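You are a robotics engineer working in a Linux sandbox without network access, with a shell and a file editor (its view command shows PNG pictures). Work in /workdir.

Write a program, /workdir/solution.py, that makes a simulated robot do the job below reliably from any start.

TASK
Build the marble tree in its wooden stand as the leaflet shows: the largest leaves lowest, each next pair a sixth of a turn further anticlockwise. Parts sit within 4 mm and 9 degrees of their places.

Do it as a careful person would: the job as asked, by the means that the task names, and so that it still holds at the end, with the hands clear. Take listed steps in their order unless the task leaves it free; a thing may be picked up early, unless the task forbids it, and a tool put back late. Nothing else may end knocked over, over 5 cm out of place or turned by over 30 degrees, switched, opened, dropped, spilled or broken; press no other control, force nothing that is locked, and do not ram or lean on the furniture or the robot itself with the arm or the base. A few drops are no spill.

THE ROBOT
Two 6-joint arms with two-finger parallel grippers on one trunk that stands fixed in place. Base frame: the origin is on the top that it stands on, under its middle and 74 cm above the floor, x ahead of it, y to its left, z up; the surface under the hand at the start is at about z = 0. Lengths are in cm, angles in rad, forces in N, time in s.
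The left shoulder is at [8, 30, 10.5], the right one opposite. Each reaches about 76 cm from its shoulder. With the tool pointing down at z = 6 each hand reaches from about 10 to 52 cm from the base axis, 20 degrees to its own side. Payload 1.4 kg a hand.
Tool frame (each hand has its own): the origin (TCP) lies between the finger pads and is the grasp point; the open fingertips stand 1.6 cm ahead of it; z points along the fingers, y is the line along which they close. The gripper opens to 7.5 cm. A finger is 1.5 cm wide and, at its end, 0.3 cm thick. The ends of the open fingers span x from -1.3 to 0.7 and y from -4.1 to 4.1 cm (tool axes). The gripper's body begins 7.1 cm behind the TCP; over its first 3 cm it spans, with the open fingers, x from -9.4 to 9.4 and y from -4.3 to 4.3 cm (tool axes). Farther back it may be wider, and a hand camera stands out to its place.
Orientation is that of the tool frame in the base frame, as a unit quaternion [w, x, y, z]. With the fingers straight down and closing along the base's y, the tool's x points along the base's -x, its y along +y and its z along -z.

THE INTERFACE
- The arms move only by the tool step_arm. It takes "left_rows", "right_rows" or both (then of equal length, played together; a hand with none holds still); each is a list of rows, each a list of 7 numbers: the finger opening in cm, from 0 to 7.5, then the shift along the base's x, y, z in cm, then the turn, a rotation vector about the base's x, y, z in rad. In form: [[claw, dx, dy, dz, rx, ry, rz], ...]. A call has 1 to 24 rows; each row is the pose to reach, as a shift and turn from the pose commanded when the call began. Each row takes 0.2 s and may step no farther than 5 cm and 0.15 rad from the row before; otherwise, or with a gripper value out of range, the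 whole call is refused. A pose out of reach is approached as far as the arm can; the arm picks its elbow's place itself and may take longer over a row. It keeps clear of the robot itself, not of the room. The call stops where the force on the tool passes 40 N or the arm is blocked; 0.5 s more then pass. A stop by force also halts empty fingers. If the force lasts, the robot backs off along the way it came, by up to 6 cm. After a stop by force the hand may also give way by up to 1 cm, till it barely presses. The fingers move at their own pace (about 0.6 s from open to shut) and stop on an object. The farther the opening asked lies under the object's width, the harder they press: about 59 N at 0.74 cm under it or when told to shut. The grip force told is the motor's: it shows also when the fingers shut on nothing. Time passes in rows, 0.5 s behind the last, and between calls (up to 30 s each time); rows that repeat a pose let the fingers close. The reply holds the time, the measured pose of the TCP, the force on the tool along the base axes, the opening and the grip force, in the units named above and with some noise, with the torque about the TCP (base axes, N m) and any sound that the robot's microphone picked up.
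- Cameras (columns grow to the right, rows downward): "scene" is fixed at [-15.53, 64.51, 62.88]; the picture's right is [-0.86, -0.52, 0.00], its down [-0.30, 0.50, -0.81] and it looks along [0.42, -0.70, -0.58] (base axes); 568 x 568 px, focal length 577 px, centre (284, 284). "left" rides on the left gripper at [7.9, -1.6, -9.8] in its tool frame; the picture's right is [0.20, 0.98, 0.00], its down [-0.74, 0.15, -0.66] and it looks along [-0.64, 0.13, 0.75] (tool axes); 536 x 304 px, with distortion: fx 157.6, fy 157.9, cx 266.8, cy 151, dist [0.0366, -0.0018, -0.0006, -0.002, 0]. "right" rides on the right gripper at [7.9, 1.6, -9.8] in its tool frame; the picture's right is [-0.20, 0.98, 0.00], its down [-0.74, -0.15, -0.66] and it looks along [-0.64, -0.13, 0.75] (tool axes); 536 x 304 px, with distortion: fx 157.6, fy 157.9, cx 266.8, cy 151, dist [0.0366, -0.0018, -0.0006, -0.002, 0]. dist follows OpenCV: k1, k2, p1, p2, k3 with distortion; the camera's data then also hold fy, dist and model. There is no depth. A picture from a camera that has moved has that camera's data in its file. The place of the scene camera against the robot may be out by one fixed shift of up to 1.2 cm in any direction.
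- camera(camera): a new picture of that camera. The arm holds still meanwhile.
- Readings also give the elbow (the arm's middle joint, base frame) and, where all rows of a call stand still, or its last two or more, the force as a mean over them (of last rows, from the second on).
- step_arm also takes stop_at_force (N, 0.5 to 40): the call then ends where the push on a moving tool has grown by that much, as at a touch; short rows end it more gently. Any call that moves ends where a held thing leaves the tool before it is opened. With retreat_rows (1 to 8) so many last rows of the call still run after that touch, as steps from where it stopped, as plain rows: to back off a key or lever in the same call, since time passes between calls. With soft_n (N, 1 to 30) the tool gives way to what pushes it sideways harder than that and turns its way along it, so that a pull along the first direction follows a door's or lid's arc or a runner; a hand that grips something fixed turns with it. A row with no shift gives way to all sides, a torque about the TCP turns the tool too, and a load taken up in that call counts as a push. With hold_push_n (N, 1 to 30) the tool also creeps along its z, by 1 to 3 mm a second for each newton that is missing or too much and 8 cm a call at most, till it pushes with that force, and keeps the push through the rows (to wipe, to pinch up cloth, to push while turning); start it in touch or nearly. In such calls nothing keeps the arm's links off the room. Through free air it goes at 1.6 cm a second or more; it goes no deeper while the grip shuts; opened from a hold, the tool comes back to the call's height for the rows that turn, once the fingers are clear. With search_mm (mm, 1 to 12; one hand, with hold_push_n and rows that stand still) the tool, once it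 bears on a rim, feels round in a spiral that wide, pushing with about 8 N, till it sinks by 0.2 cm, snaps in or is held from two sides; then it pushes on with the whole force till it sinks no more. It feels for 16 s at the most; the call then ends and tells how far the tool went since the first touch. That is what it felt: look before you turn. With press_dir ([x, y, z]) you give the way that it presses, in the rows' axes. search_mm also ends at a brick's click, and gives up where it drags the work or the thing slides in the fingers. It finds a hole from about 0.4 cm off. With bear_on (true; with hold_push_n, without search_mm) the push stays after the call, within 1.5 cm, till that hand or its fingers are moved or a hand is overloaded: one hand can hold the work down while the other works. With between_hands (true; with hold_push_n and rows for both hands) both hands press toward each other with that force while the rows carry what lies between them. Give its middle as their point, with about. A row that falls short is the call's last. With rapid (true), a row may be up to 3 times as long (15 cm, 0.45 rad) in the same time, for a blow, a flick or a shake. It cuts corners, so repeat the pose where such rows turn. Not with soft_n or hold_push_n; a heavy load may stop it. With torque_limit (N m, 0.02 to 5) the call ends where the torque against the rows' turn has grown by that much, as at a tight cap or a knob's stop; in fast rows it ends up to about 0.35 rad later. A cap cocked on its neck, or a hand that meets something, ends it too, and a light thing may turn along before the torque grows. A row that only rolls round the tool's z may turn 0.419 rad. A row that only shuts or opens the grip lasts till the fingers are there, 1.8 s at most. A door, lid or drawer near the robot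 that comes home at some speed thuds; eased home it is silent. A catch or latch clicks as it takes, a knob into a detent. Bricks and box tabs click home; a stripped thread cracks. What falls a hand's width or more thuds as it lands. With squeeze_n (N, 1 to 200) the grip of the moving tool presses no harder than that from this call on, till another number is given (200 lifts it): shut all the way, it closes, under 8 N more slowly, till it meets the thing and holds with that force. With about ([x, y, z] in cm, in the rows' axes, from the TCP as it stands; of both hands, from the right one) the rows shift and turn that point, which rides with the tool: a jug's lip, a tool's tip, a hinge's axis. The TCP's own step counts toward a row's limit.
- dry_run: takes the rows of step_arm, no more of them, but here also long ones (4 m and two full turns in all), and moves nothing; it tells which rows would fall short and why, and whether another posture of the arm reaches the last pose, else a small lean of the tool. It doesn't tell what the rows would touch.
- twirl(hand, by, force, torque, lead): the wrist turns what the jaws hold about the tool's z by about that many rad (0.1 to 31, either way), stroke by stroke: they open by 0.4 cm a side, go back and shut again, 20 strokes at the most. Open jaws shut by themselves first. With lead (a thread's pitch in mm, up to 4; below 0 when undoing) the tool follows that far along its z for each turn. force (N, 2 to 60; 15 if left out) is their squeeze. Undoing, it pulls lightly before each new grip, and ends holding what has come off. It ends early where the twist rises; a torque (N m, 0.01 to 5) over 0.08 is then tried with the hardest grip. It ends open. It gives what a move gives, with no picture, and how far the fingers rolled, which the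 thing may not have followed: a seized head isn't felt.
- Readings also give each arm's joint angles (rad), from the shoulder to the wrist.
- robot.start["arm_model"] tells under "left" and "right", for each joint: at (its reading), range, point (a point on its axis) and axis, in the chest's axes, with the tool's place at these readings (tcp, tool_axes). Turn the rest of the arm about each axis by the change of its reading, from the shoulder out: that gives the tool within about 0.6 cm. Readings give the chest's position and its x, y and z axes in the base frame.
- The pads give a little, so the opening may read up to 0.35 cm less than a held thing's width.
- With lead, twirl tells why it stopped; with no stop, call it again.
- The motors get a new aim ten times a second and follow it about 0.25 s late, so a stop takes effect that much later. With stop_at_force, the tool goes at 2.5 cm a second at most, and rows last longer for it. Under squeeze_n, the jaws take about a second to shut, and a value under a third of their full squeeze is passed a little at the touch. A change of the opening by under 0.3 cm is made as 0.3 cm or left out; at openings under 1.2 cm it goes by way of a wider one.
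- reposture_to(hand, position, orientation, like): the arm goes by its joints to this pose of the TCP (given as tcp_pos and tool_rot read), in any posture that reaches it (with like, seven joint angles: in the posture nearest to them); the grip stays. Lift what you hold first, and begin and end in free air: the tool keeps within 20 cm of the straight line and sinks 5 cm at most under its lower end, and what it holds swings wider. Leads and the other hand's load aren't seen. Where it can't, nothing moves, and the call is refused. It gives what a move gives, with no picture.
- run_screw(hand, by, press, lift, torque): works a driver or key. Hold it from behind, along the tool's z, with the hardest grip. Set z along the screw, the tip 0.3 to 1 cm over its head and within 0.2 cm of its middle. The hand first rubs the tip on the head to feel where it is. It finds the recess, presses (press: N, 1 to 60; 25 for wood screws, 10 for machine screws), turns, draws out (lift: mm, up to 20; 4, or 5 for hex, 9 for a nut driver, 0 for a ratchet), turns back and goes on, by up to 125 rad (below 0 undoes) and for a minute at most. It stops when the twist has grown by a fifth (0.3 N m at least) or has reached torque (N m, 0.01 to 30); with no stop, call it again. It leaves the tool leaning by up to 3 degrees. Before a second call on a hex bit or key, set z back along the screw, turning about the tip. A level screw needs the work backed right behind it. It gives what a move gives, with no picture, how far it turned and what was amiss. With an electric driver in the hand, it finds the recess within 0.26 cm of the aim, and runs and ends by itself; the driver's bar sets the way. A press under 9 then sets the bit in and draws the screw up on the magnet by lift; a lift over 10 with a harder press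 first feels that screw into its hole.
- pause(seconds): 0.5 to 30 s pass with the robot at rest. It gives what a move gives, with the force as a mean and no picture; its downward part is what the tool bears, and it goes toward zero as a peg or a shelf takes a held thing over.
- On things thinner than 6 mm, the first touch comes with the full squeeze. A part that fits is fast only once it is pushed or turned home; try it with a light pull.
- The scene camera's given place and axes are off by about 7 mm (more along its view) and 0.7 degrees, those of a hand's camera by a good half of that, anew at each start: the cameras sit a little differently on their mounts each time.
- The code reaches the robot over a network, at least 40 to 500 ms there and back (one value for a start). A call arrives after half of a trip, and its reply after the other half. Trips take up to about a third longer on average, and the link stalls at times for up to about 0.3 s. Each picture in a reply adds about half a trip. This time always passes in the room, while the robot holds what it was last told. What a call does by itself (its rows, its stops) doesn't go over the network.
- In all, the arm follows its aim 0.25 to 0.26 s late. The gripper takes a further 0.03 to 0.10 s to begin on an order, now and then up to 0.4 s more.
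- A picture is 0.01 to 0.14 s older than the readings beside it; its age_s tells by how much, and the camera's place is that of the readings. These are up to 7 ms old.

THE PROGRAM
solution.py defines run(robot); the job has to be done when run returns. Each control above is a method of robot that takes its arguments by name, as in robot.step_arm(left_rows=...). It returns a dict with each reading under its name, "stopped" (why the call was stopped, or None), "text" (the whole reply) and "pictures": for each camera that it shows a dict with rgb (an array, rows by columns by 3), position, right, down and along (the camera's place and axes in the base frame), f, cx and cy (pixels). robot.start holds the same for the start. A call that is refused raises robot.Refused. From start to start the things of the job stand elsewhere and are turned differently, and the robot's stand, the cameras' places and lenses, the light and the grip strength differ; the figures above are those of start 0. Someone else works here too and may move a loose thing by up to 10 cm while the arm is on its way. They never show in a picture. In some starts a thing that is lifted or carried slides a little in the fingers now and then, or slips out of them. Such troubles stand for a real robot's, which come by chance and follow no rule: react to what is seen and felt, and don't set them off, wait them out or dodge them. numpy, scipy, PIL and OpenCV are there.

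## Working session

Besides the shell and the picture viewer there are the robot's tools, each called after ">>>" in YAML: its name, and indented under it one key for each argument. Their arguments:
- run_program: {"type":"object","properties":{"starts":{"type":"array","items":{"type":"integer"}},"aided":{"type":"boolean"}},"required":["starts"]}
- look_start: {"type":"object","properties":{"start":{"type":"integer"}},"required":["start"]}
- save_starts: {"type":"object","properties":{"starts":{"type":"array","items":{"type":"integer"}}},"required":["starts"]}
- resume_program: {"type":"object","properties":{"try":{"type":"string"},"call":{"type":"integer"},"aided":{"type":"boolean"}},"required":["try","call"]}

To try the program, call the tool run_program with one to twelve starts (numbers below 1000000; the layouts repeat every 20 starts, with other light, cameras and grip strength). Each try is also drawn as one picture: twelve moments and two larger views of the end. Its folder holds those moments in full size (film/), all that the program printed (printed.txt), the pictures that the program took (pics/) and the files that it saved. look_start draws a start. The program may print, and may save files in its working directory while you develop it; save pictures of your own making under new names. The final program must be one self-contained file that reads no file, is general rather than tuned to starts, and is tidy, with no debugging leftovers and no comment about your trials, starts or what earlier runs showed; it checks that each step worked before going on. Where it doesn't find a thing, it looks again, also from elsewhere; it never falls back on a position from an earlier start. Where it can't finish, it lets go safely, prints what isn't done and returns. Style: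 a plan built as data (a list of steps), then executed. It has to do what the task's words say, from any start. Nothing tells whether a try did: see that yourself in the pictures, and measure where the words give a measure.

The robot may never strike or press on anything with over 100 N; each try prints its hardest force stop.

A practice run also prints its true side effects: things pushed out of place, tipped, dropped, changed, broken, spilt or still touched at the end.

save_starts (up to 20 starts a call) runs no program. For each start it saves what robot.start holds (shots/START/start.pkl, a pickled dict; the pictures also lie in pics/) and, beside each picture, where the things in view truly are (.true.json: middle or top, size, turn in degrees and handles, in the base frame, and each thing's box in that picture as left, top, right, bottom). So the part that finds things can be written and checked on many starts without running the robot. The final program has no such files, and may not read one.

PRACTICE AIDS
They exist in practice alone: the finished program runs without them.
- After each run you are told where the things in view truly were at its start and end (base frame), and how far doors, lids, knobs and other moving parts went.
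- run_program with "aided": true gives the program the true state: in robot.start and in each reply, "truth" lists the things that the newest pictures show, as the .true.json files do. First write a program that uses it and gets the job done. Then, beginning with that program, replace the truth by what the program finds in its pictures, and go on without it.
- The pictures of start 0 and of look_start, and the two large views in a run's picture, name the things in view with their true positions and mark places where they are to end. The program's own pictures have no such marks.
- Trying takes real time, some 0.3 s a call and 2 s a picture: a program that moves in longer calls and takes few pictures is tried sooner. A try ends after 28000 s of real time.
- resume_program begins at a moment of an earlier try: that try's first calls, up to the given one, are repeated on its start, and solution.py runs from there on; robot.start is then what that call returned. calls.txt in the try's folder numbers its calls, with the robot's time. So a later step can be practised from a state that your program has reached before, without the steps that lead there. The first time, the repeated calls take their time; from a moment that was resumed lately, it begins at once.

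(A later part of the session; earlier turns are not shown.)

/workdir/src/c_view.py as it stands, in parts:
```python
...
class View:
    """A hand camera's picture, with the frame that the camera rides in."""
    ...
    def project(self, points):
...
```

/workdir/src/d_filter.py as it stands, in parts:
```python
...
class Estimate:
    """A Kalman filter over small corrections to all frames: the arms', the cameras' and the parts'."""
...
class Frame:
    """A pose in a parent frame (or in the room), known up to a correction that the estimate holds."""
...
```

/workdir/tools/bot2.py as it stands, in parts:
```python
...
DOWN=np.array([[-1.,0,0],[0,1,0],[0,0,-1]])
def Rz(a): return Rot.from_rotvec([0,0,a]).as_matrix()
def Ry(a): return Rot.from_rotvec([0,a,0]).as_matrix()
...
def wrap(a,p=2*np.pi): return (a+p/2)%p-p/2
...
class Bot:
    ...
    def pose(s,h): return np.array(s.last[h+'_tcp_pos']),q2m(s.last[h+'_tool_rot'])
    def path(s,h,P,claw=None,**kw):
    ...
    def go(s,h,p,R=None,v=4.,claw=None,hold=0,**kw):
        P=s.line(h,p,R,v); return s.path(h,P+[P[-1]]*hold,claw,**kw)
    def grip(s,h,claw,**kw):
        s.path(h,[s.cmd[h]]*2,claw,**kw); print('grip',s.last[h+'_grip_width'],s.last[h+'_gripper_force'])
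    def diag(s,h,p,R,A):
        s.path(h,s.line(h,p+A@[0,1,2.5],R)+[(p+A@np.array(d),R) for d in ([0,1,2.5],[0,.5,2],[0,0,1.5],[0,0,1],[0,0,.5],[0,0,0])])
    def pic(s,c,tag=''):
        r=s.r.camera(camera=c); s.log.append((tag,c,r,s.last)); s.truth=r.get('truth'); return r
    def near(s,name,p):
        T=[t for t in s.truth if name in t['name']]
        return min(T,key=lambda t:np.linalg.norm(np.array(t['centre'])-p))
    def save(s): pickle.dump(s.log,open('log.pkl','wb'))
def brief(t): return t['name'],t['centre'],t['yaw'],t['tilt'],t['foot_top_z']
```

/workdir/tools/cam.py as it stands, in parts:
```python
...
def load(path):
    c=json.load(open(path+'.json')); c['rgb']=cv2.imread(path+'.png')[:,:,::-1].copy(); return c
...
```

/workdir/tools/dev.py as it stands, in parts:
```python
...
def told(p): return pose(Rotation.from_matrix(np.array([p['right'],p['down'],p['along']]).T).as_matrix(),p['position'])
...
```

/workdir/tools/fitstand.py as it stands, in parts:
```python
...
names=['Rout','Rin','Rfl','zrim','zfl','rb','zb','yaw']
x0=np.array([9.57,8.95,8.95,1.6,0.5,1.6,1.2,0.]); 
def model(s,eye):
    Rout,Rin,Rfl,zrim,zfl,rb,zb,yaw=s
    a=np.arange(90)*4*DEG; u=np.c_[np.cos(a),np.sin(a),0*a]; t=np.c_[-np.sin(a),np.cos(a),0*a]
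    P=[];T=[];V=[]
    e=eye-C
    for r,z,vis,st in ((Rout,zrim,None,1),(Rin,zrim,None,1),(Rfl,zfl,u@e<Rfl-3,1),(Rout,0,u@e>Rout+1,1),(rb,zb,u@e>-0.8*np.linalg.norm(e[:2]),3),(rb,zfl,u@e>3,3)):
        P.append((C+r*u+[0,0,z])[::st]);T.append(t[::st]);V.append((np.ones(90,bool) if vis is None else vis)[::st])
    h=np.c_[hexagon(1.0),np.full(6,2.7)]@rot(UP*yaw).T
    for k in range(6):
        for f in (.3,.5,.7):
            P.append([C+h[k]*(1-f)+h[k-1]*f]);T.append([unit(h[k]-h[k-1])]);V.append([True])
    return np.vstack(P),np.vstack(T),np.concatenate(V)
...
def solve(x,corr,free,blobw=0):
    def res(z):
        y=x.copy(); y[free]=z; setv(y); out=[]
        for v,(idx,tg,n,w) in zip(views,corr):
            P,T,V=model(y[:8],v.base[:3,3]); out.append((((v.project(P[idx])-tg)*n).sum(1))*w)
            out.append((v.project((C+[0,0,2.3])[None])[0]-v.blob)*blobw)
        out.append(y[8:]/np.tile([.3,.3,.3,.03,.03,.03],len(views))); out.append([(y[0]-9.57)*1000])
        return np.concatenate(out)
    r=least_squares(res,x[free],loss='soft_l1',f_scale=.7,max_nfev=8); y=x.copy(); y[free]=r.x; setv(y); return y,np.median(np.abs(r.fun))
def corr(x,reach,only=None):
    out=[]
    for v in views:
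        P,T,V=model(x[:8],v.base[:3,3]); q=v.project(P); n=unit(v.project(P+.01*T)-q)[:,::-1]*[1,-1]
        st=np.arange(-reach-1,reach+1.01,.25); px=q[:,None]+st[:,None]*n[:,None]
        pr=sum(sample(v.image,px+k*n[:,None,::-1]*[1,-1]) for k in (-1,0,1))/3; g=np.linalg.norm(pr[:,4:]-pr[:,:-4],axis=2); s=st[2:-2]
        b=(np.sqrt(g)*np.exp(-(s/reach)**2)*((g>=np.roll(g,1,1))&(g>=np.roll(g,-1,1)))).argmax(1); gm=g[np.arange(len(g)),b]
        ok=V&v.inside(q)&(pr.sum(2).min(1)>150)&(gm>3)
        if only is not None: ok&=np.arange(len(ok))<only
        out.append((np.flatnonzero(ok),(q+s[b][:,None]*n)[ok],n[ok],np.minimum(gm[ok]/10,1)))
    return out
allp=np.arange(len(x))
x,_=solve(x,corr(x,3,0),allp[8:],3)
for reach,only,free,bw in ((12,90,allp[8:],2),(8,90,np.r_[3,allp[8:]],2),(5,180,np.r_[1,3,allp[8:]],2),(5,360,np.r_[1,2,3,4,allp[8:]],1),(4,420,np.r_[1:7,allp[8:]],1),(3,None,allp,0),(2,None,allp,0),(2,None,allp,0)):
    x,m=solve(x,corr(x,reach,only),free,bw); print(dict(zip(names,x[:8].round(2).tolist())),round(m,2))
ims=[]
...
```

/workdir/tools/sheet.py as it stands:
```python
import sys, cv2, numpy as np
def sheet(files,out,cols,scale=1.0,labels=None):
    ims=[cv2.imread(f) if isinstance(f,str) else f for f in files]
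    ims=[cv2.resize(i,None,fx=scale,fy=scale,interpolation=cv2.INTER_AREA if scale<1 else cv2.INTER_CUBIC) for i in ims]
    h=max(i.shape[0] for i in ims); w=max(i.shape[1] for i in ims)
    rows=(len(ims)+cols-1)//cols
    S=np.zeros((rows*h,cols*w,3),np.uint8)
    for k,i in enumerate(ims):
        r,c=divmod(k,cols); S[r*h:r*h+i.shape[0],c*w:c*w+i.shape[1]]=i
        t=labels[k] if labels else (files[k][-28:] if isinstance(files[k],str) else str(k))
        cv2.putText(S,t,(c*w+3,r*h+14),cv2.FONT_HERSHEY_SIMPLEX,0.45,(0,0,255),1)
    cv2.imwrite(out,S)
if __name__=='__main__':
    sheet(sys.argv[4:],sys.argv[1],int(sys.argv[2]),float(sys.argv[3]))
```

View /workdir/view/a.png

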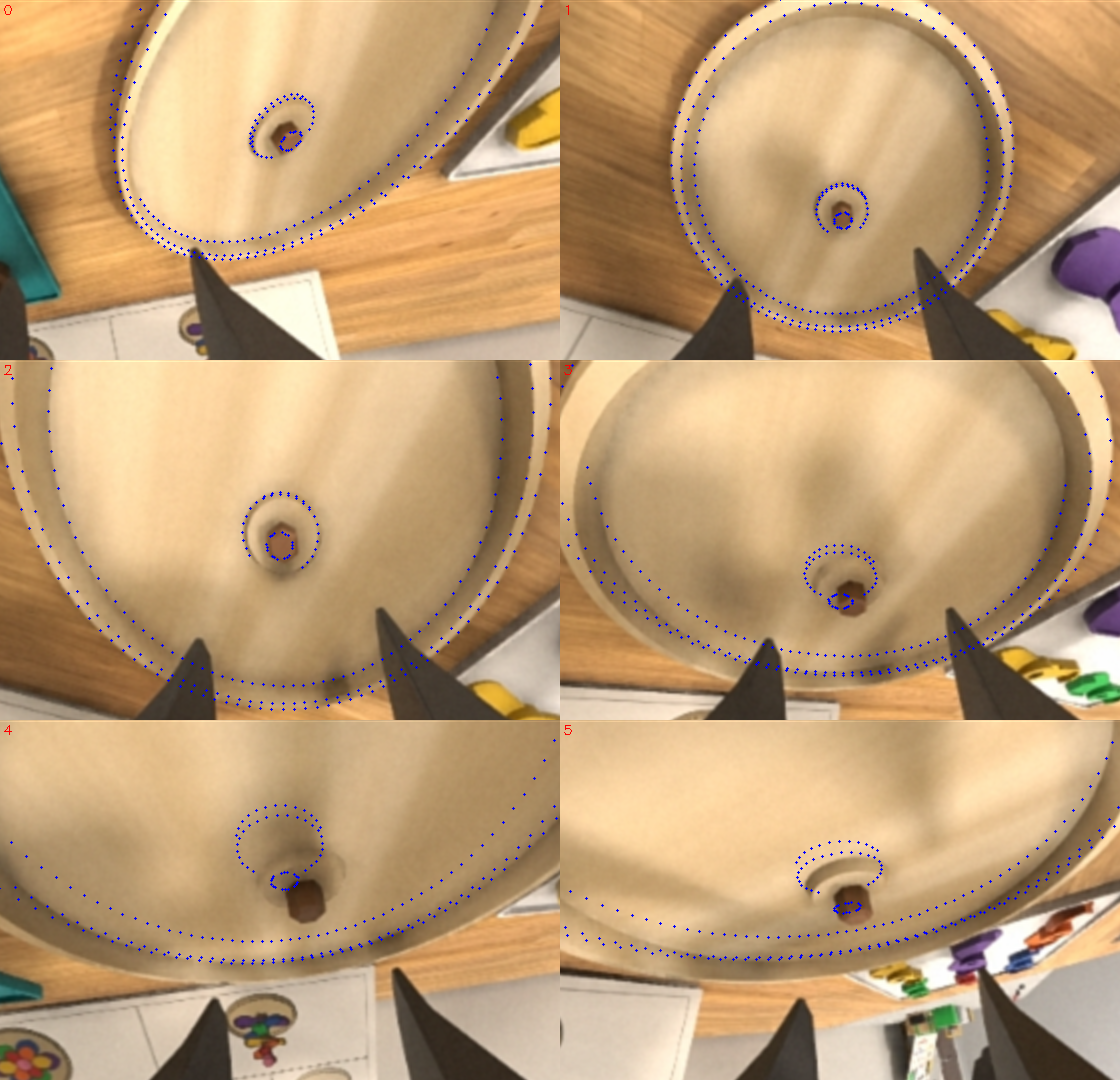

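```bash
cd /workdir; python - <<'E'
s=open('tools/fitstand.py').read()
s=s.replace("        b=(np.sqrt(g)*np.exp","        if only==90:\n            sat=(pr[...,0]-pr[...,2])/pr[...,0]; g=np.abs(sat[:,4:]-sat[:,:-4])*200*(pr.sum(2)[:,4:]>200)*(pr.sum(2)[:,:-4]>200); g=g**2/10\n        b=(np.sqrt(g)*np.exp")
s=s.replace("x0=np.array([9.57,8.95,8.95,1.6,0.5,1.6,1.2,0.])","x0=np.array([9.57,9.1,8.75,2.0,0.9,1.58,1.4,0.])")
s=s.replace("((12,90,allp[8:],2),(8,90,np.r_[3,allp[8:]],2),(5,180,np.r_[1,3,allp[8:]],2),(5,360,np.r_[1,2,3,4,allp[8:]],1),(4,420,np.r_[1:7,allp[8:]],1),(3,None,allp,0)","((20,90,allp[8:],4),(12,90,np.r_[3,allp[8:]],4),(6,90,np.r_[3,allp[8:]],4),(4,180,np.r_[1,3,allp[8:]],4),(5,270,np.r_[1,2,3,4,allp[8:]],3),(4,420,np.r_[1:7,allp[8:]],3),(3,None,allp,0),(2,None,allp,0),(2,None,allp,0)")
s=s.replace("(Rout,0,u@e>Rout+1,1)","(Rout,0,u@e>Rout+100,1)").replace("max_nfev=8","max_nfev=25")
open('tools/fitstand.py','w').write(s)
E
python tools/fitstand.py | tail -11
```

```text
{'Rout': 9.57, 'Rin': 9.1, 'Rfl': 8.75, 'zrim': 2.0, 'zfl': 0.9, 'rb': 1.58, 'zb': 1.4, 'yaw': 0.0} 0.51
{'Rout': 9.57, 'Rin': 9.1, 'Rfl': 8.75, 'zrim': 3.16, 'zfl': 0.9, 'rb': 1.58, 'zb': 1.4, 'yaw': 0.0} 0.33
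{'Rout': 9.57, 'Rin': 9.1, 'Rfl': 8.75, 'zrim': 3.16, 'zfl': 0.9, 'rb': 1.58, 'zb': 1.4, 'yaw': 0.0} 0.26
{'Rout': 9.57, 'Rin': 9.1, 'Rfl': 8.75, 'zrim': 3.16, 'zfl': 0.9, 'rb': 1.58, 'zb': 1.4, 'yaw': 0.0} 0.25
{'Rout': 9.57, 'Rin': 9.11, 'Rfl': 8.86, 'zrim': 3.17, 'zfl': 0.91, 'rb': 1.58, 'zb': 1.4, 'yaw': 0.0} 0.38
{'Rout': 9.57, 'Rin': 9.11, 'Rfl': 8.89, 'zrim': 3.18, 'zfl': 1.01, 'rb': 1.56, 'zb': 1.51, 'yaw': 0.0} 0.4
{'Rout': 9.57, 'Rin': 9.1, 'Rfl': 8.87, 'zrim': 3.1, 'zfl': 1.03, 'rb': 1.57, 'zb': 1.49, 'yaw': -0.03} 0.38
{'Rout': 9.57, 'Rin': 9.1, 'Rfl': 8.87, 'zrim': 2.98, 'zfl': 0.98, 'rb': 1.59, 'zb': 1.4, 'yaw': -0.01} 0.34
{'Rout': 9.57, 'Rin': 9.1, 'Rfl': 8.87, 'zrim': 2.84, 'zfl': 0.91, 'rb': 1.6, 'zb': 1.3, 'yaw': -0.01} 0.3
{'Rout': 9.57, 'Rin': 9.1, 'Rfl': 8.85, 'zrim': 2.76, 'zfl': 0.91, 'rb': 1.61, 'zb': 1.24, 'yaw': -0.02} 0.3
{'Rout': 9.57, 'Rin': 9.1, 'Rfl': 8.83, 'zrim': 2.64, 'zfl': 0.87, 'rb': 1.61, 'zb': 1.13, 'yaw': -0.03} 0.3
```

View /workdir/view/a.png

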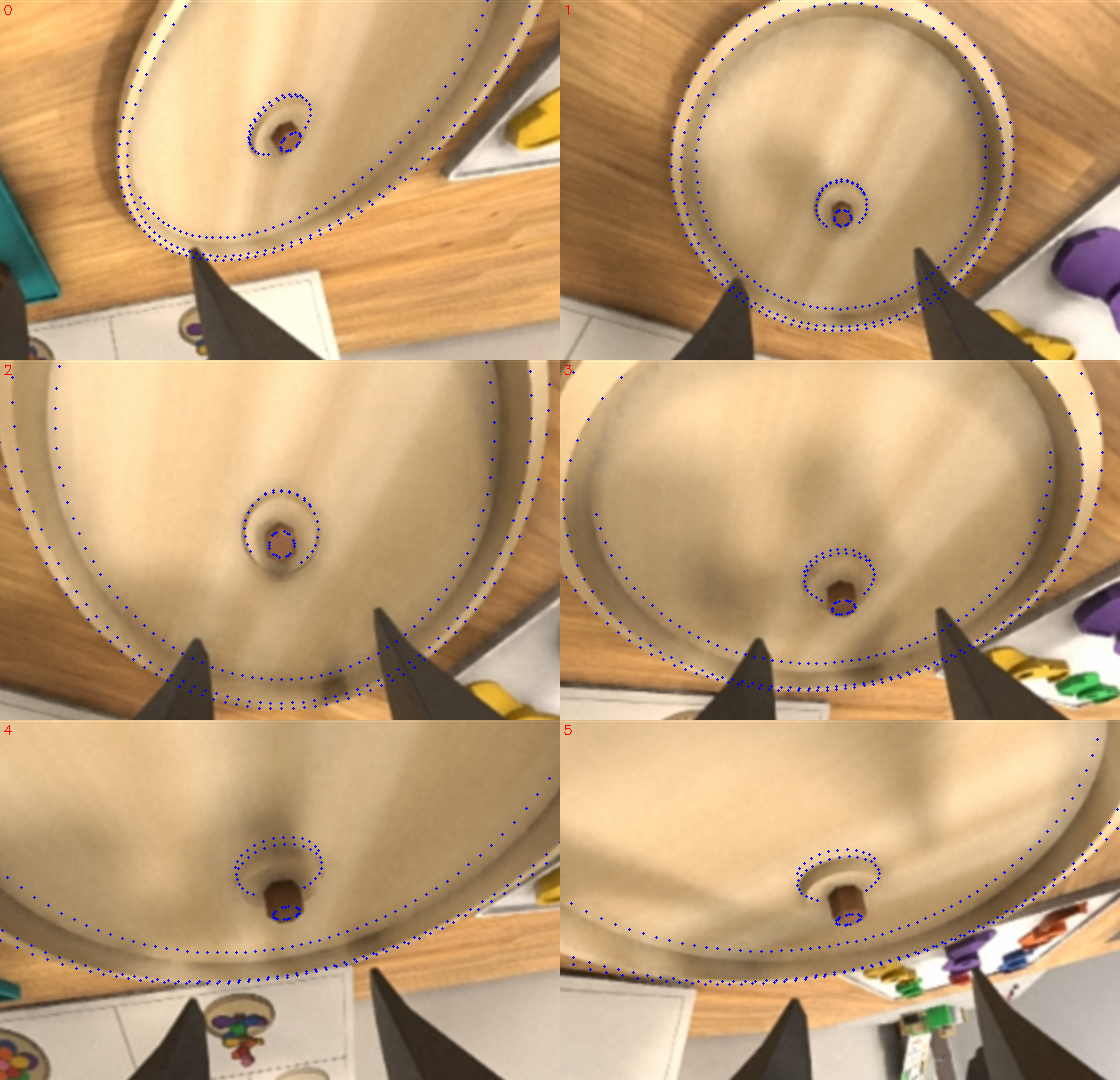

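```bash
cd /workdir; sed -i 's/(3,None,allp,0),(2,None,allp,0),(2,None,allp,0),(2,None,allp,0),(2,None,allp,0))/*[(4,None,allp,0)]*8,*[(2,None,allp,0)]*10)/' tools/fitstand.py; sed -i 's/^    x,m=solve(x,corr(x,reach,only),free,bw);/    if bw==0 and x[3]>3: x[3]=2.4;x[4]=.6;x[6]=1.0;x,m=solve(x,co,allp[8:],0)\n    co=corr(x,reach,only); x,m=solve(x,co,free,bw);/' tools/fitstand.py; timeout 550 python tools/fitstand.py | tail -18
```

```text
{'Rout': 9.57, 'Rin': 9.11, 'Rfl': 8.86, 'zrim': 2.53, 'zfl': 0.9, 'rb': 1.61, 'zb': 1.07, 'yaw': -0.02} 0.43
{'Rout': 9.57, 'Rin': 9.11, 'Rfl': 8.87, 'zrim': 2.56, 'zfl': 1.1, 'rb': 1.65, 'zb': 1.13, 'yaw': -0.01} 0.41
{'Rout': 9.57, 'Rin': 9.1, 'Rfl': 8.81, 'zrim': 2.56, 'zfl': 1.29, 'rb': 1.7, 'zb': 1.19, 'yaw': -0.03} 0.33
{'Rout': 9.57, 'Rin': 9.1, 'Rfl': 8.78, 'zrim': 2.55, 'zfl': 1.37, 'rb': 1.73, 'zb': 1.21, 'yaw': -0.05} 0.26
{'Rout': 9.57, 'Rin': 9.1, 'Rfl': 8.77, 'zrim': 2.54, 'zfl': 1.38, 'rb': 1.73, 'zb': 1.23, 'yaw': -0.06} 0.24
{'Rout': 9.57, 'Rin': 9.1, 'Rfl': 8.77, 'zrim': 2.53, 'zfl': 1.37, 'rb': 1.74, 'zb': 1.25, 'yaw': -0.06} 0.24
{'Rout': 9.57, 'Rin': 9.1, 'Rfl': 8.77, 'zrim': 2.53, 'zfl': 1.37, 'rb': 1.74, 'zb': 1.26, 'yaw': -0.05} 0.25
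{'Rout': 9.57, 'Rin': 9.1, 'Rfl': 8.77, 'zrim': 2.53, 'zfl': 1.37, 'rb': 1.75, 'zb': 1.27, 'yaw': -0.05} 0.25
{'Rout': 9.57, 'Rin': 9.1, 'Rfl': 8.76, 'zrim': 2.49, 'zfl': 1.34, 'rb': 1.75, 'zb': 1.23, 'yaw': -0.04} 0.2
{'Rout': 9.57, 'Rin': 9.1, 'Rfl': 8.76, 'zrim': 2.49, 'zfl': 1.34, 'rb': 1.75, 'zb': 1.22, 'yaw': -0.02} 0.24
{'Rout': 9.57, 'Rin': 9.1, 'Rfl': 8.76, 'zrim': 2.49, 'zfl': 1.34, 'rb': 1.75, 'zb': 1.22, 'yaw': -0.01} 0.24
{'Rout': 9.57, 'Rin': 9.1, 'Rfl': 8.76, 'zrim': 2.49, 'zfl': 1.34, 'rb': 1.75, 'zb': 1.22, 'yaw': -0.01} 0.24
{'Rout': 9.57, 'Rin': 9.1, 'Rfl': 8.76, 'zrim': 2.49, 'zfl': 1.34, 'rb': 1.75, 'zb': 1.22, 'yaw': -0.01} 0.24
{'Rout': 9.57, 'Rin': 9.1, 'Rfl': 8.76, 'zrim': 2.49, 'zfl': 1.34, 'rb': 1.75, 'zb': 1.22, 'yaw': -0.01} 0.24
{'Rout': 9.57, 'Rin': 9.1, 'Rfl': 8.76, 'zrim': 2.49, 'zfl': 1.34, 'rb': 1.75, 'zb': 1.22, 'yaw': -0.01} 0.24
{'Rout': 9.57, 'Rin': 9.1, 'Rfl': 8.76, 'zrim': 2.49, 'zfl': 1.34, 'rb': 1.75, 'zb': 1.22, 'yaw': -0.01} 0.24
{'Rout': 9.57, 'Rin': 9.1, 'Rfl': 8.76, 'zrim': 2.49, 'zfl': 1.34, 'rb': 1.75, 'zb': 1.22, 'yaw': 0.01} 0.24
{'Rout': 9.57, 'Rin': 9.1, 'Rfl': 8.76, 'zrim': 2.48, 'zfl': 1.34, 'rb': 1.75, 'zb': 1.21, 'yaw': -0.01} 0.24
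```

View /workdir/view/a.png

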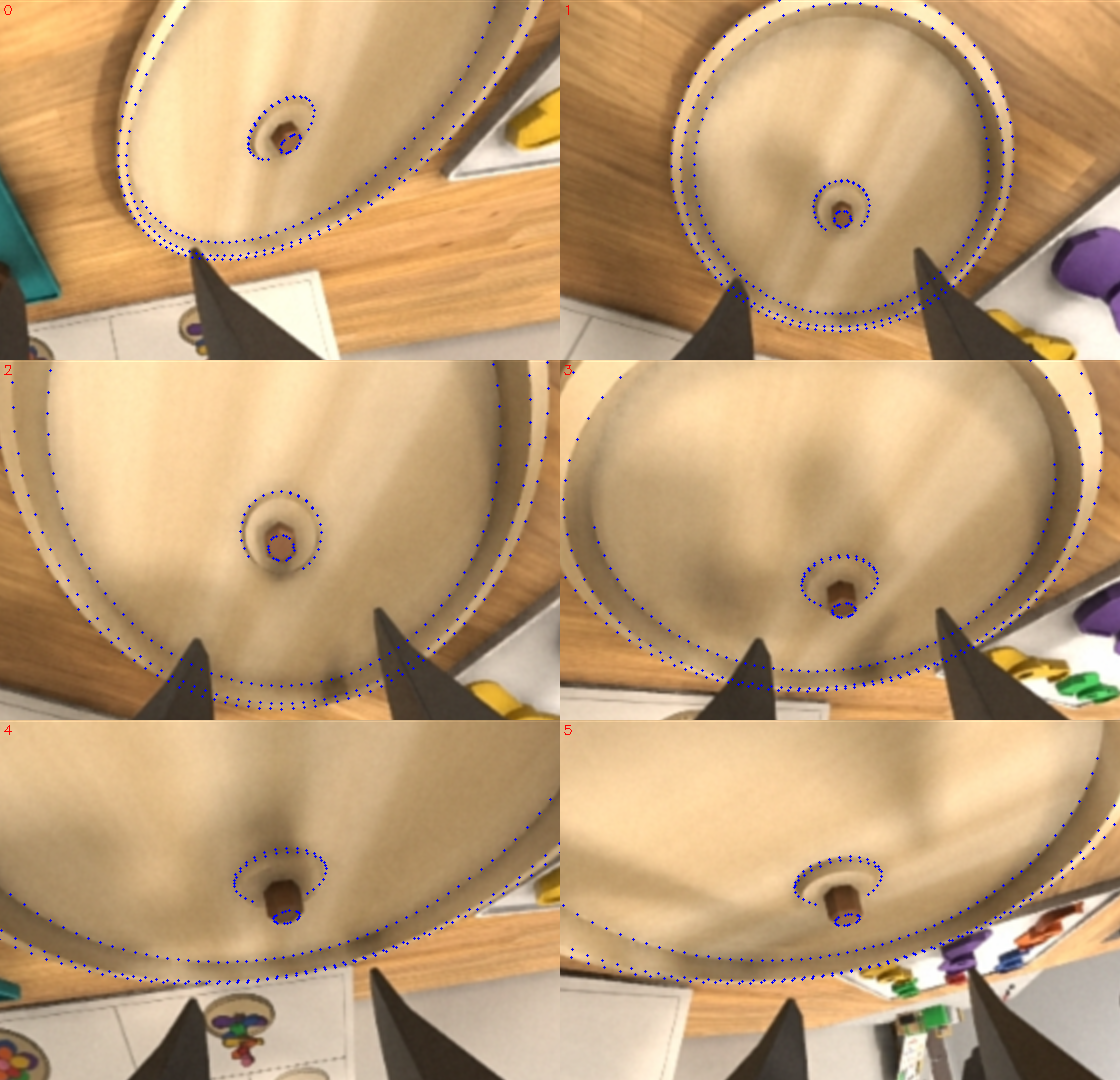

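```bash
cd /workdir; python - <<'E'
import json,glob
for s in range(20):
    for f in glob.glob(f'shots/{s}/pics/*.true.json'):
        d=json.load(open(f)); d=d if isinstance(d,list) else d.get('things',d)
        t=[t for t in d if 'stand' in t['name']]
        if t: print(s,t[0]['centre'],t[0]['size'],t[0]['yaw'],[x['yaw'] for x in d if 'trunk piece' in x['name']]); break
E
cat > tools/v.py <<'E'
from dev import *
L=pickle.load(open('runs/008_start0/log.pkl','rb'))
tag,c,r,last=L[4]; p=r['pictures'][c]; print(tag)
E=Estimate(); v=View(p,Frame(E,None,told(p),np.ones(6)))
g=np.stack(np.meshgrid(np.linspace(-3,3,480),np.linspace(3,-3,480)),-1)
P=np.dstack([g+[28.9,-9.6],np.full(g.shape[:2],2.7)])
im=cv2.remap(p['rgb'][:,:,::-1].copy(),v.project(P).astype(np.float32),None,cv2.INTER_CUBIC)
cv2.imwrite('view/a.png',np.clip(im*1.4,0,255).astype(np.uint8))
E
python tools/v.py
```

```text
0 [28.9, -9.1, 1.4] [19.0, 19.3, 2.7] -83.0 [-86.0, -105.0, -69.0, -82.0, -97.0, -74.0]
1 [27.6, -9.1, 1.4] [19.0, 19.3, 2.7] -94.0 [-84.0, -103.0, -67.0, -80.0, -95.0, -72.0]
2 [28.0, -7.6, 1.4] [19.0, 19.3, 2.7] -95.0 [-95.0, -114.0, -78.0, -91.0, -106.0, -83.0]
3 [29.4, -8.3, 1.4] [19.0, 19.3, 2.7] -86.0 [-85.0, -104.0, -68.0, -81.0, -96.0, -73.0]
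4 [28.8, -7.7, 1.4] [19.0, 19.3, 2.7] -179.0 [-74.0, -93.0, -57.0, -70.0, -85.0, -62.0]
5 [24.6, -13.8, 1.4] [19.0, 19.3, 2.7] -83.0 [-71.0, -90.0, -54.0, -67.0, -82.0, -59.0]
6 [32.3, -9.0, 1.4] [19.0, 19.3, 2.7] -94.0 [-84.0, -103.0, -67.0, -80.0, -95.0, -72.0]
7 [32.2, -6.8, 1.4] [19.0, 19.3, 2.7] -94.0 [-77.0, -96.0, -60.0, -73.0, -88.0, -65.0]
8 [34.1, -10.7, 1.4] [19.0, 19.3, 2.7] -91.0 [-97.0, -116.0, -80.0, -93.0, -108.0, -85.0]
9 [30.0, -3.4, 1.4] [19.0, 19.3, 2.7] -80.0 [-96.0, -115.0, -79.0, -92.0, -107.0, -84.0]
10 [21.5, -8.4, 1.4] [19.0, 19.3, 2.7] -7.0 [-85.0, -104.0, -68.0, -81.0, -96.0, -73.0]
11 [28.7, -7.2, 1.4] [19.0, 19.3, 2.7] -88.0 [-93.0, -112.0, -76.0, -89.0, -104.0, -81.0]
12 [32.0, -9.6, 1.4] [19.0, 19.3, 2.7] -179.0 [-88.0, -107.0, -71.0, -84.0, -99.0, -76.0]
13 [28.6, -8.6, 1.4] [19.0, 19.3, 2.7] -173.0 [-90.0, -109.0, -73.0, -86.0, -101.0, -78.0]
14 [30.1, -8.3, 1.4] [19.0, 19.3, 2.7] 2.0 [-75.0, -94.0, -58.0, -71.0, -86.0, -63.0]
15 [33.8, -7.8, 1.4] [19.0, 19.3, 2.7] -2.0 [-93.0, -112.0, -76.0, -89.0, -104.0, -81.0]
16 [23.2, 2.0, 1.4] [19.0, 19.3, 2.7] 99.0 [-85.0, -104.0, -68.0, -81.0, -96.0, -73.0]
17 [22.0, -13.6, 1.4] [19.0, 19.3, 2.7] -104.0 [-92.0, -111.0, -88.0, -103.0, -80.0]
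18 [29.2, 3.1, 1.4] [19.0, 19.3, 2.7] -93.0 [-91.0, -110.0, -74.0, -87.0, -102.0, -79.0]
19 [29.5, -20.5, 1.4] [19.0, 19.3, 2.7] -89.0 [-77.0, -96.0, -60.0, -73.0, -88.0, -65.0]
T1hover
```

View /workdir/view/a.png

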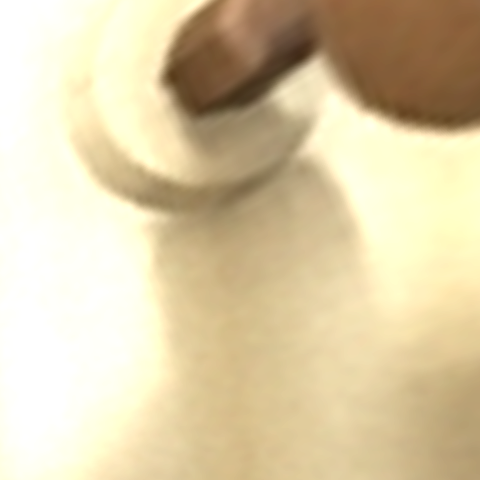

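```bash
cd /workdir
cat > tools/e3.py <<'E'
def run(robot):
    B=Bot(robot); h='right'; B.truth=robot.start['truth']
    try: test(B,h)
    finally: B.save()
def test(B,h):
    base=np.array([6,-30,0]); st=B.near('stand',base); S=np.array(st['centre'])
    t=B.near('trunk piece',np.array([30,-27,2])); c=np.array(t['centre']); print(brief(t))
    az=np.arctan2(*(c-base)[1::-1]); az+=wrap((t['yaw']+30)*D-az,60*D); print('az',az/D)
    A=Rz(az); R=A@Ry(-25*D)@DOWN
    p=np.r_[c[:2],2.2+1.75]-A@[.5,0,0]
    B.go(h,p+[0,0,6],R,claw=4); B.go(h,p,v=1)
    B.grip(h,0)
    B.go(h,p+[0,0,6]); B.pic(h,'lifted'); t=B.near('trunk piece',c+[0,0,5]); print(brief(t))
    yaw=st['yaw']
    az2=np.arctan2(*(S-base)[1::-1]); turn=az2-az; turn+=wrap((yaw-t['yaw'])*D-turn,60*D); print('az2',az2/D,(az+turn)/D)
    R=Rz(turn)@R; A=Rz(az2); name='trunk piece'
    p=np.r_[S[:2],7.7]; B.go(h,p+[0,0,2],R)
    for k in range(5):
        B.diag(h,p,R,A); B.pic(h,'hover'); t=B.near(name,B.pose(h)[0]); print('  hover',brief(t),B.pose(h)[0],B.last[h+'_force'])
        e=np.r_[S[:2],3.1]-np.r_[t['centre'][:2],t['foot_top_z'][0]]
        dy=wrap((yaw-t['yaw'])*D,60*D)
        if np.abs(e[:2]).max()<0.06 and abs(e[2])<.2 and abs(dy)<1.5*D or k==4: break
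        c=np.array(t['centre']); m=B.pose(h)[0]
        p=p+e+(Rz(dy)-np.eye(3))@(m-c); R=Rz(dy)@R
    m0=B.pose(h)[0]; c=np.array(t['centre'])
    for k in range(5):
        B.go(h,B.cmd[h][0]-[0,0,.4]); B.pic(h,'down'); t=B.near(name,B.pose(h)[0]); print('  down',brief(t),B.pose(h)[0],B.cmd[h][0],B.last[h+'_force'])
    def trial(off,dy=0):
        B.go(h,B.pose(h)[0]+[0,0,2.8],v=1)
        arm=(Rz(dy*D)-np.eye(3))@(m0-c)
        q=p+A@np.r_[off,0]+arm; Q=Rz(dy*D)@R
        B.diag(h,q,Q,A); m=B.pose(h)[0]
        B.go(h,q-[0,0,2.2],v=.25); n=B.pose(h)[0]; f=A.T@B.last[h+'_force']
        B.pic(h,'t'); t=B.near(name,n); s=B.near('stand',S)
        print(off,dy,'hover',A.T@(m-m0-arm)*10,'end',A.T@(n-m0-arm)*10,'F',f,brief(t)[1:],s['centre'],s['yaw'])
    for r in (.1,.2,.3):
        for d in ((1,0),(-1,0),(0,1),(0,-1)): trial(np.array(d)*r)
    for dy in (4,-4,8,-8,12,-12,18,-18): trial(np.zeros(2),dy)
    for off in ((.3,0),(0,-.3)):
        B.go(h,B.pose(h)[0]+[0,0,2.8],v=1); q=p+A@np.r_[off,0]; B.diag(h,q,R,A); B.go(h,q-[0,0,.4])
        r=B.path(h,[B.cmd[h]]*3,hold_push_n=8,search_mm=5,press_dir=[0,0,-1]); print(r['text'][:900]); B.cmd[h]=B.pose(h)
        B.pic(h,'t'); print(brief(B.near(name,B.pose(h)[0])),brief(B.near('stand',S)))
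    B.grip(h,3); B.go(h,B.cmd[h][0]+[0,0,5]); B.pic(h,'up'); print(brief(B.near(name,S)))
E
cat tools/bot2.py tools/e3.py > solution.py
```

```text
(no output)
```

>>> run_program:
  starts: [0]
  aided: true

```text
start 0: the program ran to its end; ended at 243 s after 119 calls; force stops 0; side effects: none; picture: runs/009_start0/film.png
truly, at the start (base frame, cm): tree stand middle [28.9, -9.1, 1.4], turned -83.0 degrees; trunk piece middle [23.6, -27.4, 2.3], turned -86.0 degrees; purple leaf pair middle [30.8, 14.2, 1.0], turned -88.0 degrees; trunk piece middle [23.5, -33.6, 2.3], turned -105.0 degrees; blue leaf pair middle [22.2, 26.4, 1.0], turned -81.0 degrees; trunk piece middle [23.4, -39.8, 2.3], turned -69.0 degrees; green leaf pair middle [37.5, 28.2, 1.0], turned -90.0 degrees; trunk piece middle [29.8, -27.5, 2.3], turned -82.0 degrees; yellow leaf pair middle [38.7, 13.0, 1.0], turned -79.0 degrees; trunk piece middle [29.7, -33.7, 2.3], turned -97.0 degrees; orange leaf pair middle [23.3, 11.2, 1.0], turned -92.0 degrees; trunk piece middle [29.6, -39.9, 2.3], turned -74.0 degrees; red leaf pair middle [29.6, 29.4, 1.0], turned -77.0 degrees; pink bud middle [35.9, -33.8, 2.5], turned -81.0 degrees; marble tree leaflet middle [52.1, -26.2, 13.3], turned -90.0 degrees; trunk tray middle [29.7, -33.7, 0.5], turned -91.0 degrees
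truly, at the end (base frame, cm): tree stand middle [28.7, -9.2, 1.4], turned -83.0 degrees; trunk piece middle [23.6, -27.4, 2.3], turned -86.0 degrees; purple leaf pair middle [30.8, 14.2, 1.0], turned -88.0 degrees; trunk piece middle [23.5, -33.6, 2.3], turned -105.0 degrees; blue leaf pair middle [22.2, 26.4, 1.0], turned -81.0 degrees; trunk piece middle [23.4, -39.8, 2.3], turned -69.0 degrees; green leaf pair middle [37.5, 28.2, 1.0], turned -90.0 degrees; trunk piece middle [22.7, -12.2, 2.4], turned -74.0 degrees; yellow leaf pair middle [38.7, 13.0, 1.0], turned -79.0 degrees; trunk piece middle [29.7, -33.7, 2.3], turned -97.0 degrees; orange leaf pair middle [23.3, 11.2, 1.0], turned -92.0 degrees; trunk piece middle [29.6, -39.9, 2.3], turned -74.0 degrees; red leaf pair middle [29.6, 29.4, 1.0], turned -77.0 degrees; leaf tray middle [30.4, 20.3, 0.5], turned -85.0 degrees; trunk tray middle [29.7, -33.7, 0.5], turned -91.0 degrees; marble tree leaflet middle [52.1, -26.2, 13.3], turned -90.0 degrees
 0.49  0.1  -6.4 ] F [-4.08 -0.47 15.2 ] ([29.3, -9.1, 4.6], -36.0, 1, [2.7, 6.4]) [28.7, -9.2, 1.4] -83.0
[0. 0.] 18 hover [0.22 0.27 0.2 ] end [-0.69  0.16 -7.2 ] F [-2.85 -1.05 14.7 ] ([28.3, -9.3, 4.6], -6.0, 3, [2.7, 6.5]) [28.7, -9.2, 1.4] -83.0
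[0. 0.] -18 hover [0.54 0.09 0.2 ] end [ 0.69  0.1  -6.  ] F [-3.08 -0.85 14.3 ] ([29.4, -9.1, 4.6], -42.0, 1, [2.7, 6.4]) [28.7, -9.2, 1.4] -83.0
time: 215.7
left_tcp_pos: [39.55, 29.55, 11.74]
left_tool_rot: [-0.005, -0.001, 1.0, -0.003]
left_force: [-0.1, 0.1, 0.0]
left_mean force: [0.02, 0.06, -0.08]
left_wrist_torque: [0.0, 0.0, 0.02]
left_grip_width: 7.51
left_gripper_force: 0.1
left_joint angles: [0.009, 0.429, 0.0, 1.332, 1.389, 1.564, 0.01]
left_elbow: [19.0, 29.9, 34.52]
right_tcp_pos: [28.65, -7.63, 6.7]
right_tool_rot: [0.225, -0.55, 0.796, 0.113]
right_force: [-0.4, -3.7, 8.2]
right_mean force: [-0.62, -1.14, 8.39]
right_wrist_torque: [-0.1, 0.02, 0.03]
right_grip_width: 1.11
right_gripper_force: 59.6
right_joint angles: [0.754, -0.084, 0.0, 2.173, 0.565, 1.417, -0.417]
right_elbow: [5.9, -30.1, 36.79]
right joints allow a turn about the tool's z of: [2.618, -1.745]
the right tool went since the first touch: [-0.08, 0.07, 0.03]
chest position: [-0.01, 0.0, 10.5]
chest axes: [[1.0, 0.0, 0.0001], [0.0, 1.0, 0.0], [-0.000
('trunk piece', [29.2, -8.7, 4.6], -24.0, 4, [2.7, 6.6]) ('tree stand', [28.7, -9.2, 1.4], -83.0, 0, [0.0, 2.7])
time: 238.7
left_tcp_pos: [39.55, 29.54, 11.74]
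left_tool_rot: [-0.005, -0.001, 1.0, -0.003]
left_force: [-0.6, 0.4, -0.5]
left_mean force: [-0.01, 0.02, -0.04]
left_wrist_torque: [0.0, 0.02, 0.01]
left_grip_width: 7.51
left_gripper_force: 0.0
left_joint angles: [0.009, 0.429, 0.0, 1.332, 1.389, 1.564, 0.01]
left_elbow: [19.0, 29.9, 34.52]
right_tcp_pos: [26.78, -8.67, 6.6]
right_tool_rot: [0.168, -0.555, 0.803, 0.136]
right_force: [0.2, -1.8, 9.8]
right_mean force: [-1.13, -1.25, 8.94]
right_wrist_torque: [0.0, -0.12, 0.02]
right_grip_width: 1.11
right_gripper_force: 59.5
right_joint angles: [0.737, -0.07, 0.0, 2.14, 0.693, 1.349, -0.431]
right_elbow: [6.1, -29.89, 36.78]
right joints allow a turn about the tool's z of: [2.618, -1.571]
the right tool went since the first touch: [-0.07, -0.02, -0.08]
chest position: [-0.01, 0.0, 10.5]
chest axes: [[1.0, 0.0, 0.0001], [0.0, 1.0, 0.0], [-0
('trunk piece', [27.1, -9.7, 4.6], -23.0, 4, [2.7, 6.6]) ('tree stand', [28.7, -9.2, 1.4], -83.0, 0, [0.0, 2.7])
grip 3.0 0.1
('trunk piece', [22.7, -12.2, 2.4], -74.0, 110, [0.4, 4.3])
```

```bash
cd /workdir; cat runs/009_start0/printed.txt | cut -c1-700
```

```text
('trunk piece', [29.8, -27.5, 2.3], -82.0, 0, [0.4, 4.1])
az 7.999999999999992
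grip 1.11 59.6
('trunk piece', [29.4, -27.8, 7.3], -84.0, 1, [5.4, 9.2])
az2 42.38557040340456 68.99999999999999
  hover ('trunk piece', [29.0, -9.7, 6.0], -23.0, 2, [4.1, 7.9]) [28.9  -8.91  8.07] [0.3, 0.9, 0.4]
  hover ('trunk piece', [29.1, -9.2, 5.1], -23.0, 2, [3.2, 7.0]) [28.9  -8.37  7.13] [0.1, 0.9, 1.2]
  hover ('trunk piece', [28.8, -9.2, 4.9], -23.0, 2, [3.0, 6.8]) [28.71 -8.29  7.05] [0.2, 0.3, 0.4]
  hover ('trunk piece', [28.9, -9.0, 5.0], -23.0, 2, [3.1, 6.9]) [28.76 -8.21  7.08] [0.0, 0.3, 0.5]
  hover ('trunk piece', [28.9, -9.1, 5.1], -23.0, 2, [3.2, 7.0]) [28.72 -8.3   7.16] [-0.1, 0.4, 0.7]
  down ('trunk piece', [28.8, -9.2, 4.7], -23.0, 2, [2.8, 6.6]) [28.68 -8.36  6.73] [28.7 -8.4  6.3] [0.1, -0.3, -0.1]
  down ('trunk piece', [29.0, -9.1, 4.4], -23.0, 2, [2.5, 6.3]) [28.8  -8.25  6.46] [28.7 -8.4  5.9] [-0.3, -0.1, 2.3]
  down ('trunk piece', [28.9, -9.1, 3.9], -23.0, 2, [2.0, 5.8]) [28.75 -8.29  5.98] [28.7 -8.4  5.5] [0.1, 1.1, 0.5]
  down ('trunk piece', [28.9, -9.1, 3.5], -23.0, 2, [1.6, 5.4]) [28.78 -8.26  5.52] [28.7 -8.4  5.1] [0.2, -0.3, 3.1]
  down ('trunk piece', [28.9, -9.1, 3.5], -23.0, 2, [1.6, 5.4]) [28.77 -8.26  5.51] [28.7 -8.4  4.7] [-0.8, 0.0, 5.9]
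[0.1 0. ] 0 hover [ 2.93 -0.64  0.  ] end [  0.54   0.59 -16.7 ] F [-0.87  0.53  8.1 ] ([28.9, -9.1, 3.5], -23.0, 2, [1.6, 5.4]) [28.9, -9.1, 1.4] -83.0
[-0.1  0. ] 0 hover [-1.11 -0.48  0.1 ] end [  0.06   0.22 -16.4 ] F [-0.66  0.47  7.9 ] ([28.9, -9.1, 3.5], -23.0, 2, [1.6, 5.4]) [28.8, -9.1, 1.4] -83.0
[0.  0.1] 0 hover [-0.35  1.4  -0.6 ] end [ -0.24   0.63 -16.3 ] F [-0.89 -0.68  7.1 ] ([28.8, -9.1, 3.5], -23.0, 2, [1.6, 5.4]) [28.8, -9.1, 1.4] -83.0
[ 0.  -0.1] 0 hover [-0.88 -0.96 -1.  ] end [ -0.84  -0.18 -16.8 ] F [-3.85  0.53 16.5 ] ([28.8, -9.2, 3.5], -23.0, 2, [1.6, 5.4]) [28.8, -9.1, 1.4] -83.0
[0.2 0. ] 0 hover [ 1.84 -0.06  0.7 ] end [ 1.7   0.08 -6.6 ] F [-3.46 -0.23 14.4 ] ([29.0, -9.0, 4.6], -23.0, 2, [2.6, 6.5]) [28.8, -9.2, 1.4] -83.0
[-0.2  0. ] 0 hover [-1.89 -0.44 -0.3 ] end [ -1.01   0.38 -16.5 ] F [-0.79  0.18  6.5 ] ([28.8, -9.2, 3.5], -23.0, 2, [1.6, 5.4]) [28.8, -9.2, 1.4] -83.0
[0.  0.2] 0 hover [ 0.24  2.49 -0.5 ] end [ 0.12  1.92 -6.3 ] F [-3.65 -0.73 14.8 ] ([28.8, -9.0, 4.6], -23.0, 2, [2.7, 6.5]) [28.7, -9.2, 1.4] -83.0
[ 0.  -0.2] 0 hover [ 0.5  -3.16 -0.5 ] end [-0.46 -2.43 -6.8 ] F [-4.19 -1.32 15.1 ] ([29.1, -9.4, 4.5], -23.0, 2, [2.6, 6.4]) [28.7, -9.2, 1.4] -83.0
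[0.3 0. ] 0 hover [ 4.48 -0.43 -0.1 ] end [ 2.91 -0.08 -6.3 ] F [-3.18 -0.22 14.8 ] ([29.1, -8.9, 4.6], -23.0, 2, [2.7, 6.5]) [28.7, -9.2, 1.4] -83.0
[-0.3  0. ] 0 hover [-2.56  0.31 -0.4 ] end [ -1.15   0.37 -16.6 ] F [-1.17  0.8   7.2 ] ([28.8, -9.2, 3.5], -23.0, 2, [1.6, 5.4]) [28.7, -9.2, 1.4] -83.0
[0.  0.3] 0 hover [-0.29  3.24 -0.7 ] end [ 0.56  3.14 -6.4 ] F [-3.59 -0.38 15.4 ] ([28.7, -8.9, 4.6], -23.0, 2, [2.7, 6.5]) [28.7, -9.2, 1.4] -83.0
[ 0.  -0.3] 0 hover [-0.2  -3.48  0.3 ] end [ 0.37 -3.45 -6.8 ] F [-3.21  0.63 14.6 ] ([29.2, -9.3, 4.5], -24.0, 2, [2.6, 6.5]) [28.7, -9.2, 1.4] -83.0
[0. 0.] 4 hover [ 0.19  0.57 -0.2 ] end [ 0.09 -0.43 -7.3 ] F [-2.39 -0.39 13.6 ] ([28.8, -9.2, 4.5], -20.0, 2, [2.6, 6.4]) [28.7, -9.2, 1.4] -83.0
[0. 0.] -4 hover [ 0.04 -0.31 -0.9 ] end [-0.19  0.03 -6.5 ] F [-3.95 -0.32 13.1 ] ([29.0, -9.1, 4.6], -28.0, 2, [2.6, 6.5]) [28.7, -9.2, 1.4] -83.0
[0. 0.] 8 hover [ 0.48  0.68 -0.9 ] end [ 0.57  0.19 -6.8 ] F [-2.25 -0.24 13.7 ] ([28.7, -9.1, 4.6], -16.0, 2, [2.7, 6.5]) [28.7, -9.2, 1.4] -83.0
[0. 0.] -8 hover [ 0.35 -0.01 -0.4 ] end [ 1.06  0.02 -6.3 ] F [-3.17 -0.36 14.  ] ([29.2, -9.0, 4.6], -32.0, 2, [2.7, 6.5]) [28.7, -9.2, 1.4] -83.0
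[0. 0.] 12 hover [-0.05 -0.83  0.  ] end [ 1.61 -1.68 -8.  ] F [-2.15 -0.88 12.4 ] ([28.8, -9.2, 4.4], -12.0, 2, [2.5, 6.4]) [28.7, -9.2, 1.4] -83.0
[0. 0.] -12 hover [-0.37  0.34 -0.2 ] end [ 0.49  0.1  -6.4 ] F [-4.08 -0.47 15.2 ] ([29.3, -9.1, 4.6], -36.0, 1, [2.7, 6.4]) [28.7, -9.2, 1.4] -83.0
[0. 0.] 18 hover [0.22 0.27 0.2 ] end [-0.69  0.16 -7.2 ] F [-2.85 -1.05 14.7 ] ([28.3, -9.3, 4.6], -6.0, 3, [2.7, 6.5]) [28.7, -9.2, 1.4] -83.0
[0. 0.] -18 hover [0.54 0.09 0.2 ] end [ 0.69  0.1  -6.  ] F [-3.08 -0.85 14.3 ] ([29.4, -9.1, 4.6], -42.0, 1, [2.7, 6.4]) [28.7, -9.2, 1.4] -83.0
time: 215.7
left_tcp_pos: [39.55, 29.55, 11.74]
left_tool_rot: [-0.005, -0.001, 1.0, -0.003]
left_force: [-0.1, 0.1, 0.0]
left_mean force: [0.02, 0.06, -0.08]
left_wrist_torque: [0.0, 0.0, 0.02]
left_grip_width: 7.51
left_gripper_force: 0.1
left_joint angles: [0.009, 0.429, 0.0, 1.332, 1.389, 1.564, 0.01]
left_elbow: [19.0, 29.9, 34.52]
right_tcp_pos: [28.65, -7.63, 6.7]
right_tool_rot: [0.225, -0.55, 0.796, 0.113]
right_force: [-0.4, -3.7, 8.2]
right_mean force: [-0.62, -1.14, 8.39]
right_wrist_torque: [-0.1, 0.02, 0.03]
right_grip_width: 1.11
right_gripper_force: 59.6
right_joint angles: [0.754, -0.084, 0.0, 2.173, 0.565, 1.417, -0.417]
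right_elbow: [5.9, -30.1, 36.79]
right joints allow a turn about the tool's z of: [2.618, -1.745]
the right tool went since the first touch: [-0.08, 0.07, 0.03]
chest position: [-0.01, 0.0, 10.5]
chest axes: [[1.0, 0.0, 0.0001], [0.0, 1.0, 0.0], [-0.000
('trunk piece', [29.2, -8.7, 4.6], -24.0, 4, [2.7, 6.6]) ('tree stand', [28.7, -9.2, 1.4], -83.0, 0, [0.0, 2.7])
time: 238.7
left_tcp_pos: [39.55, 29.54, 11.74]
left_tool_rot: [-0.005, -0.001, 1.0, -0.003]
left_force: [-0.6, 0.4, -0.5]
left_mean force: [-0.01, 0.02, -0.04]
left_wrist_torque: [0.0, 0.02, 0.01]
left_grip_width: 7.51
left_gripper_force: 0.0
left_joint angles: [0.009, 0.429, 0.0, 1.332, 1.389, 1.564, 0.01]
left_elbow: [19.0, 29.9, 34.52]
right_tcp_pos: [26.78, -8.67, 6.6]
right_tool_rot: [0.168, -0.555, 0.803, 0.136]
right_force: [0.2, -1.8, 9.8]
right_mean force: [-1.13, -1.25, 8.94]
right_wrist_torque: [0.0, -0.12, 0.02]
right_grip_width: 1.11
right_gripper_force: 59.5
right_joint angles: [0.737, -0.07, 0.0, 2.14, 0.693, 1.349, -0.431]
right_elbow: [6.1, -29.89, 36.78]
right joints allow a turn about the tool's z of: [2.618, -1.571]
the right tool went since the first touch: [-0.07, -0.02, -0.08]
chest position: [-0.01, 0.0, 10.5]
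chest axes: [[1.0, 0.0, 0.0001], [0.0, 1.0, 0.0], [-0
('trunk piece', [27.1, -9.7, 4.6], -23.0, 4, [2.7, 6.6]) ('tree stand', [28.7, -9.2, 1.4], -83.0, 0, [0.0, 2.7])
grip 3.0 0.1
('trunk piece', [22.7, -12.2, 2.4], -74.0, 110, [0.4, 4.3])
```

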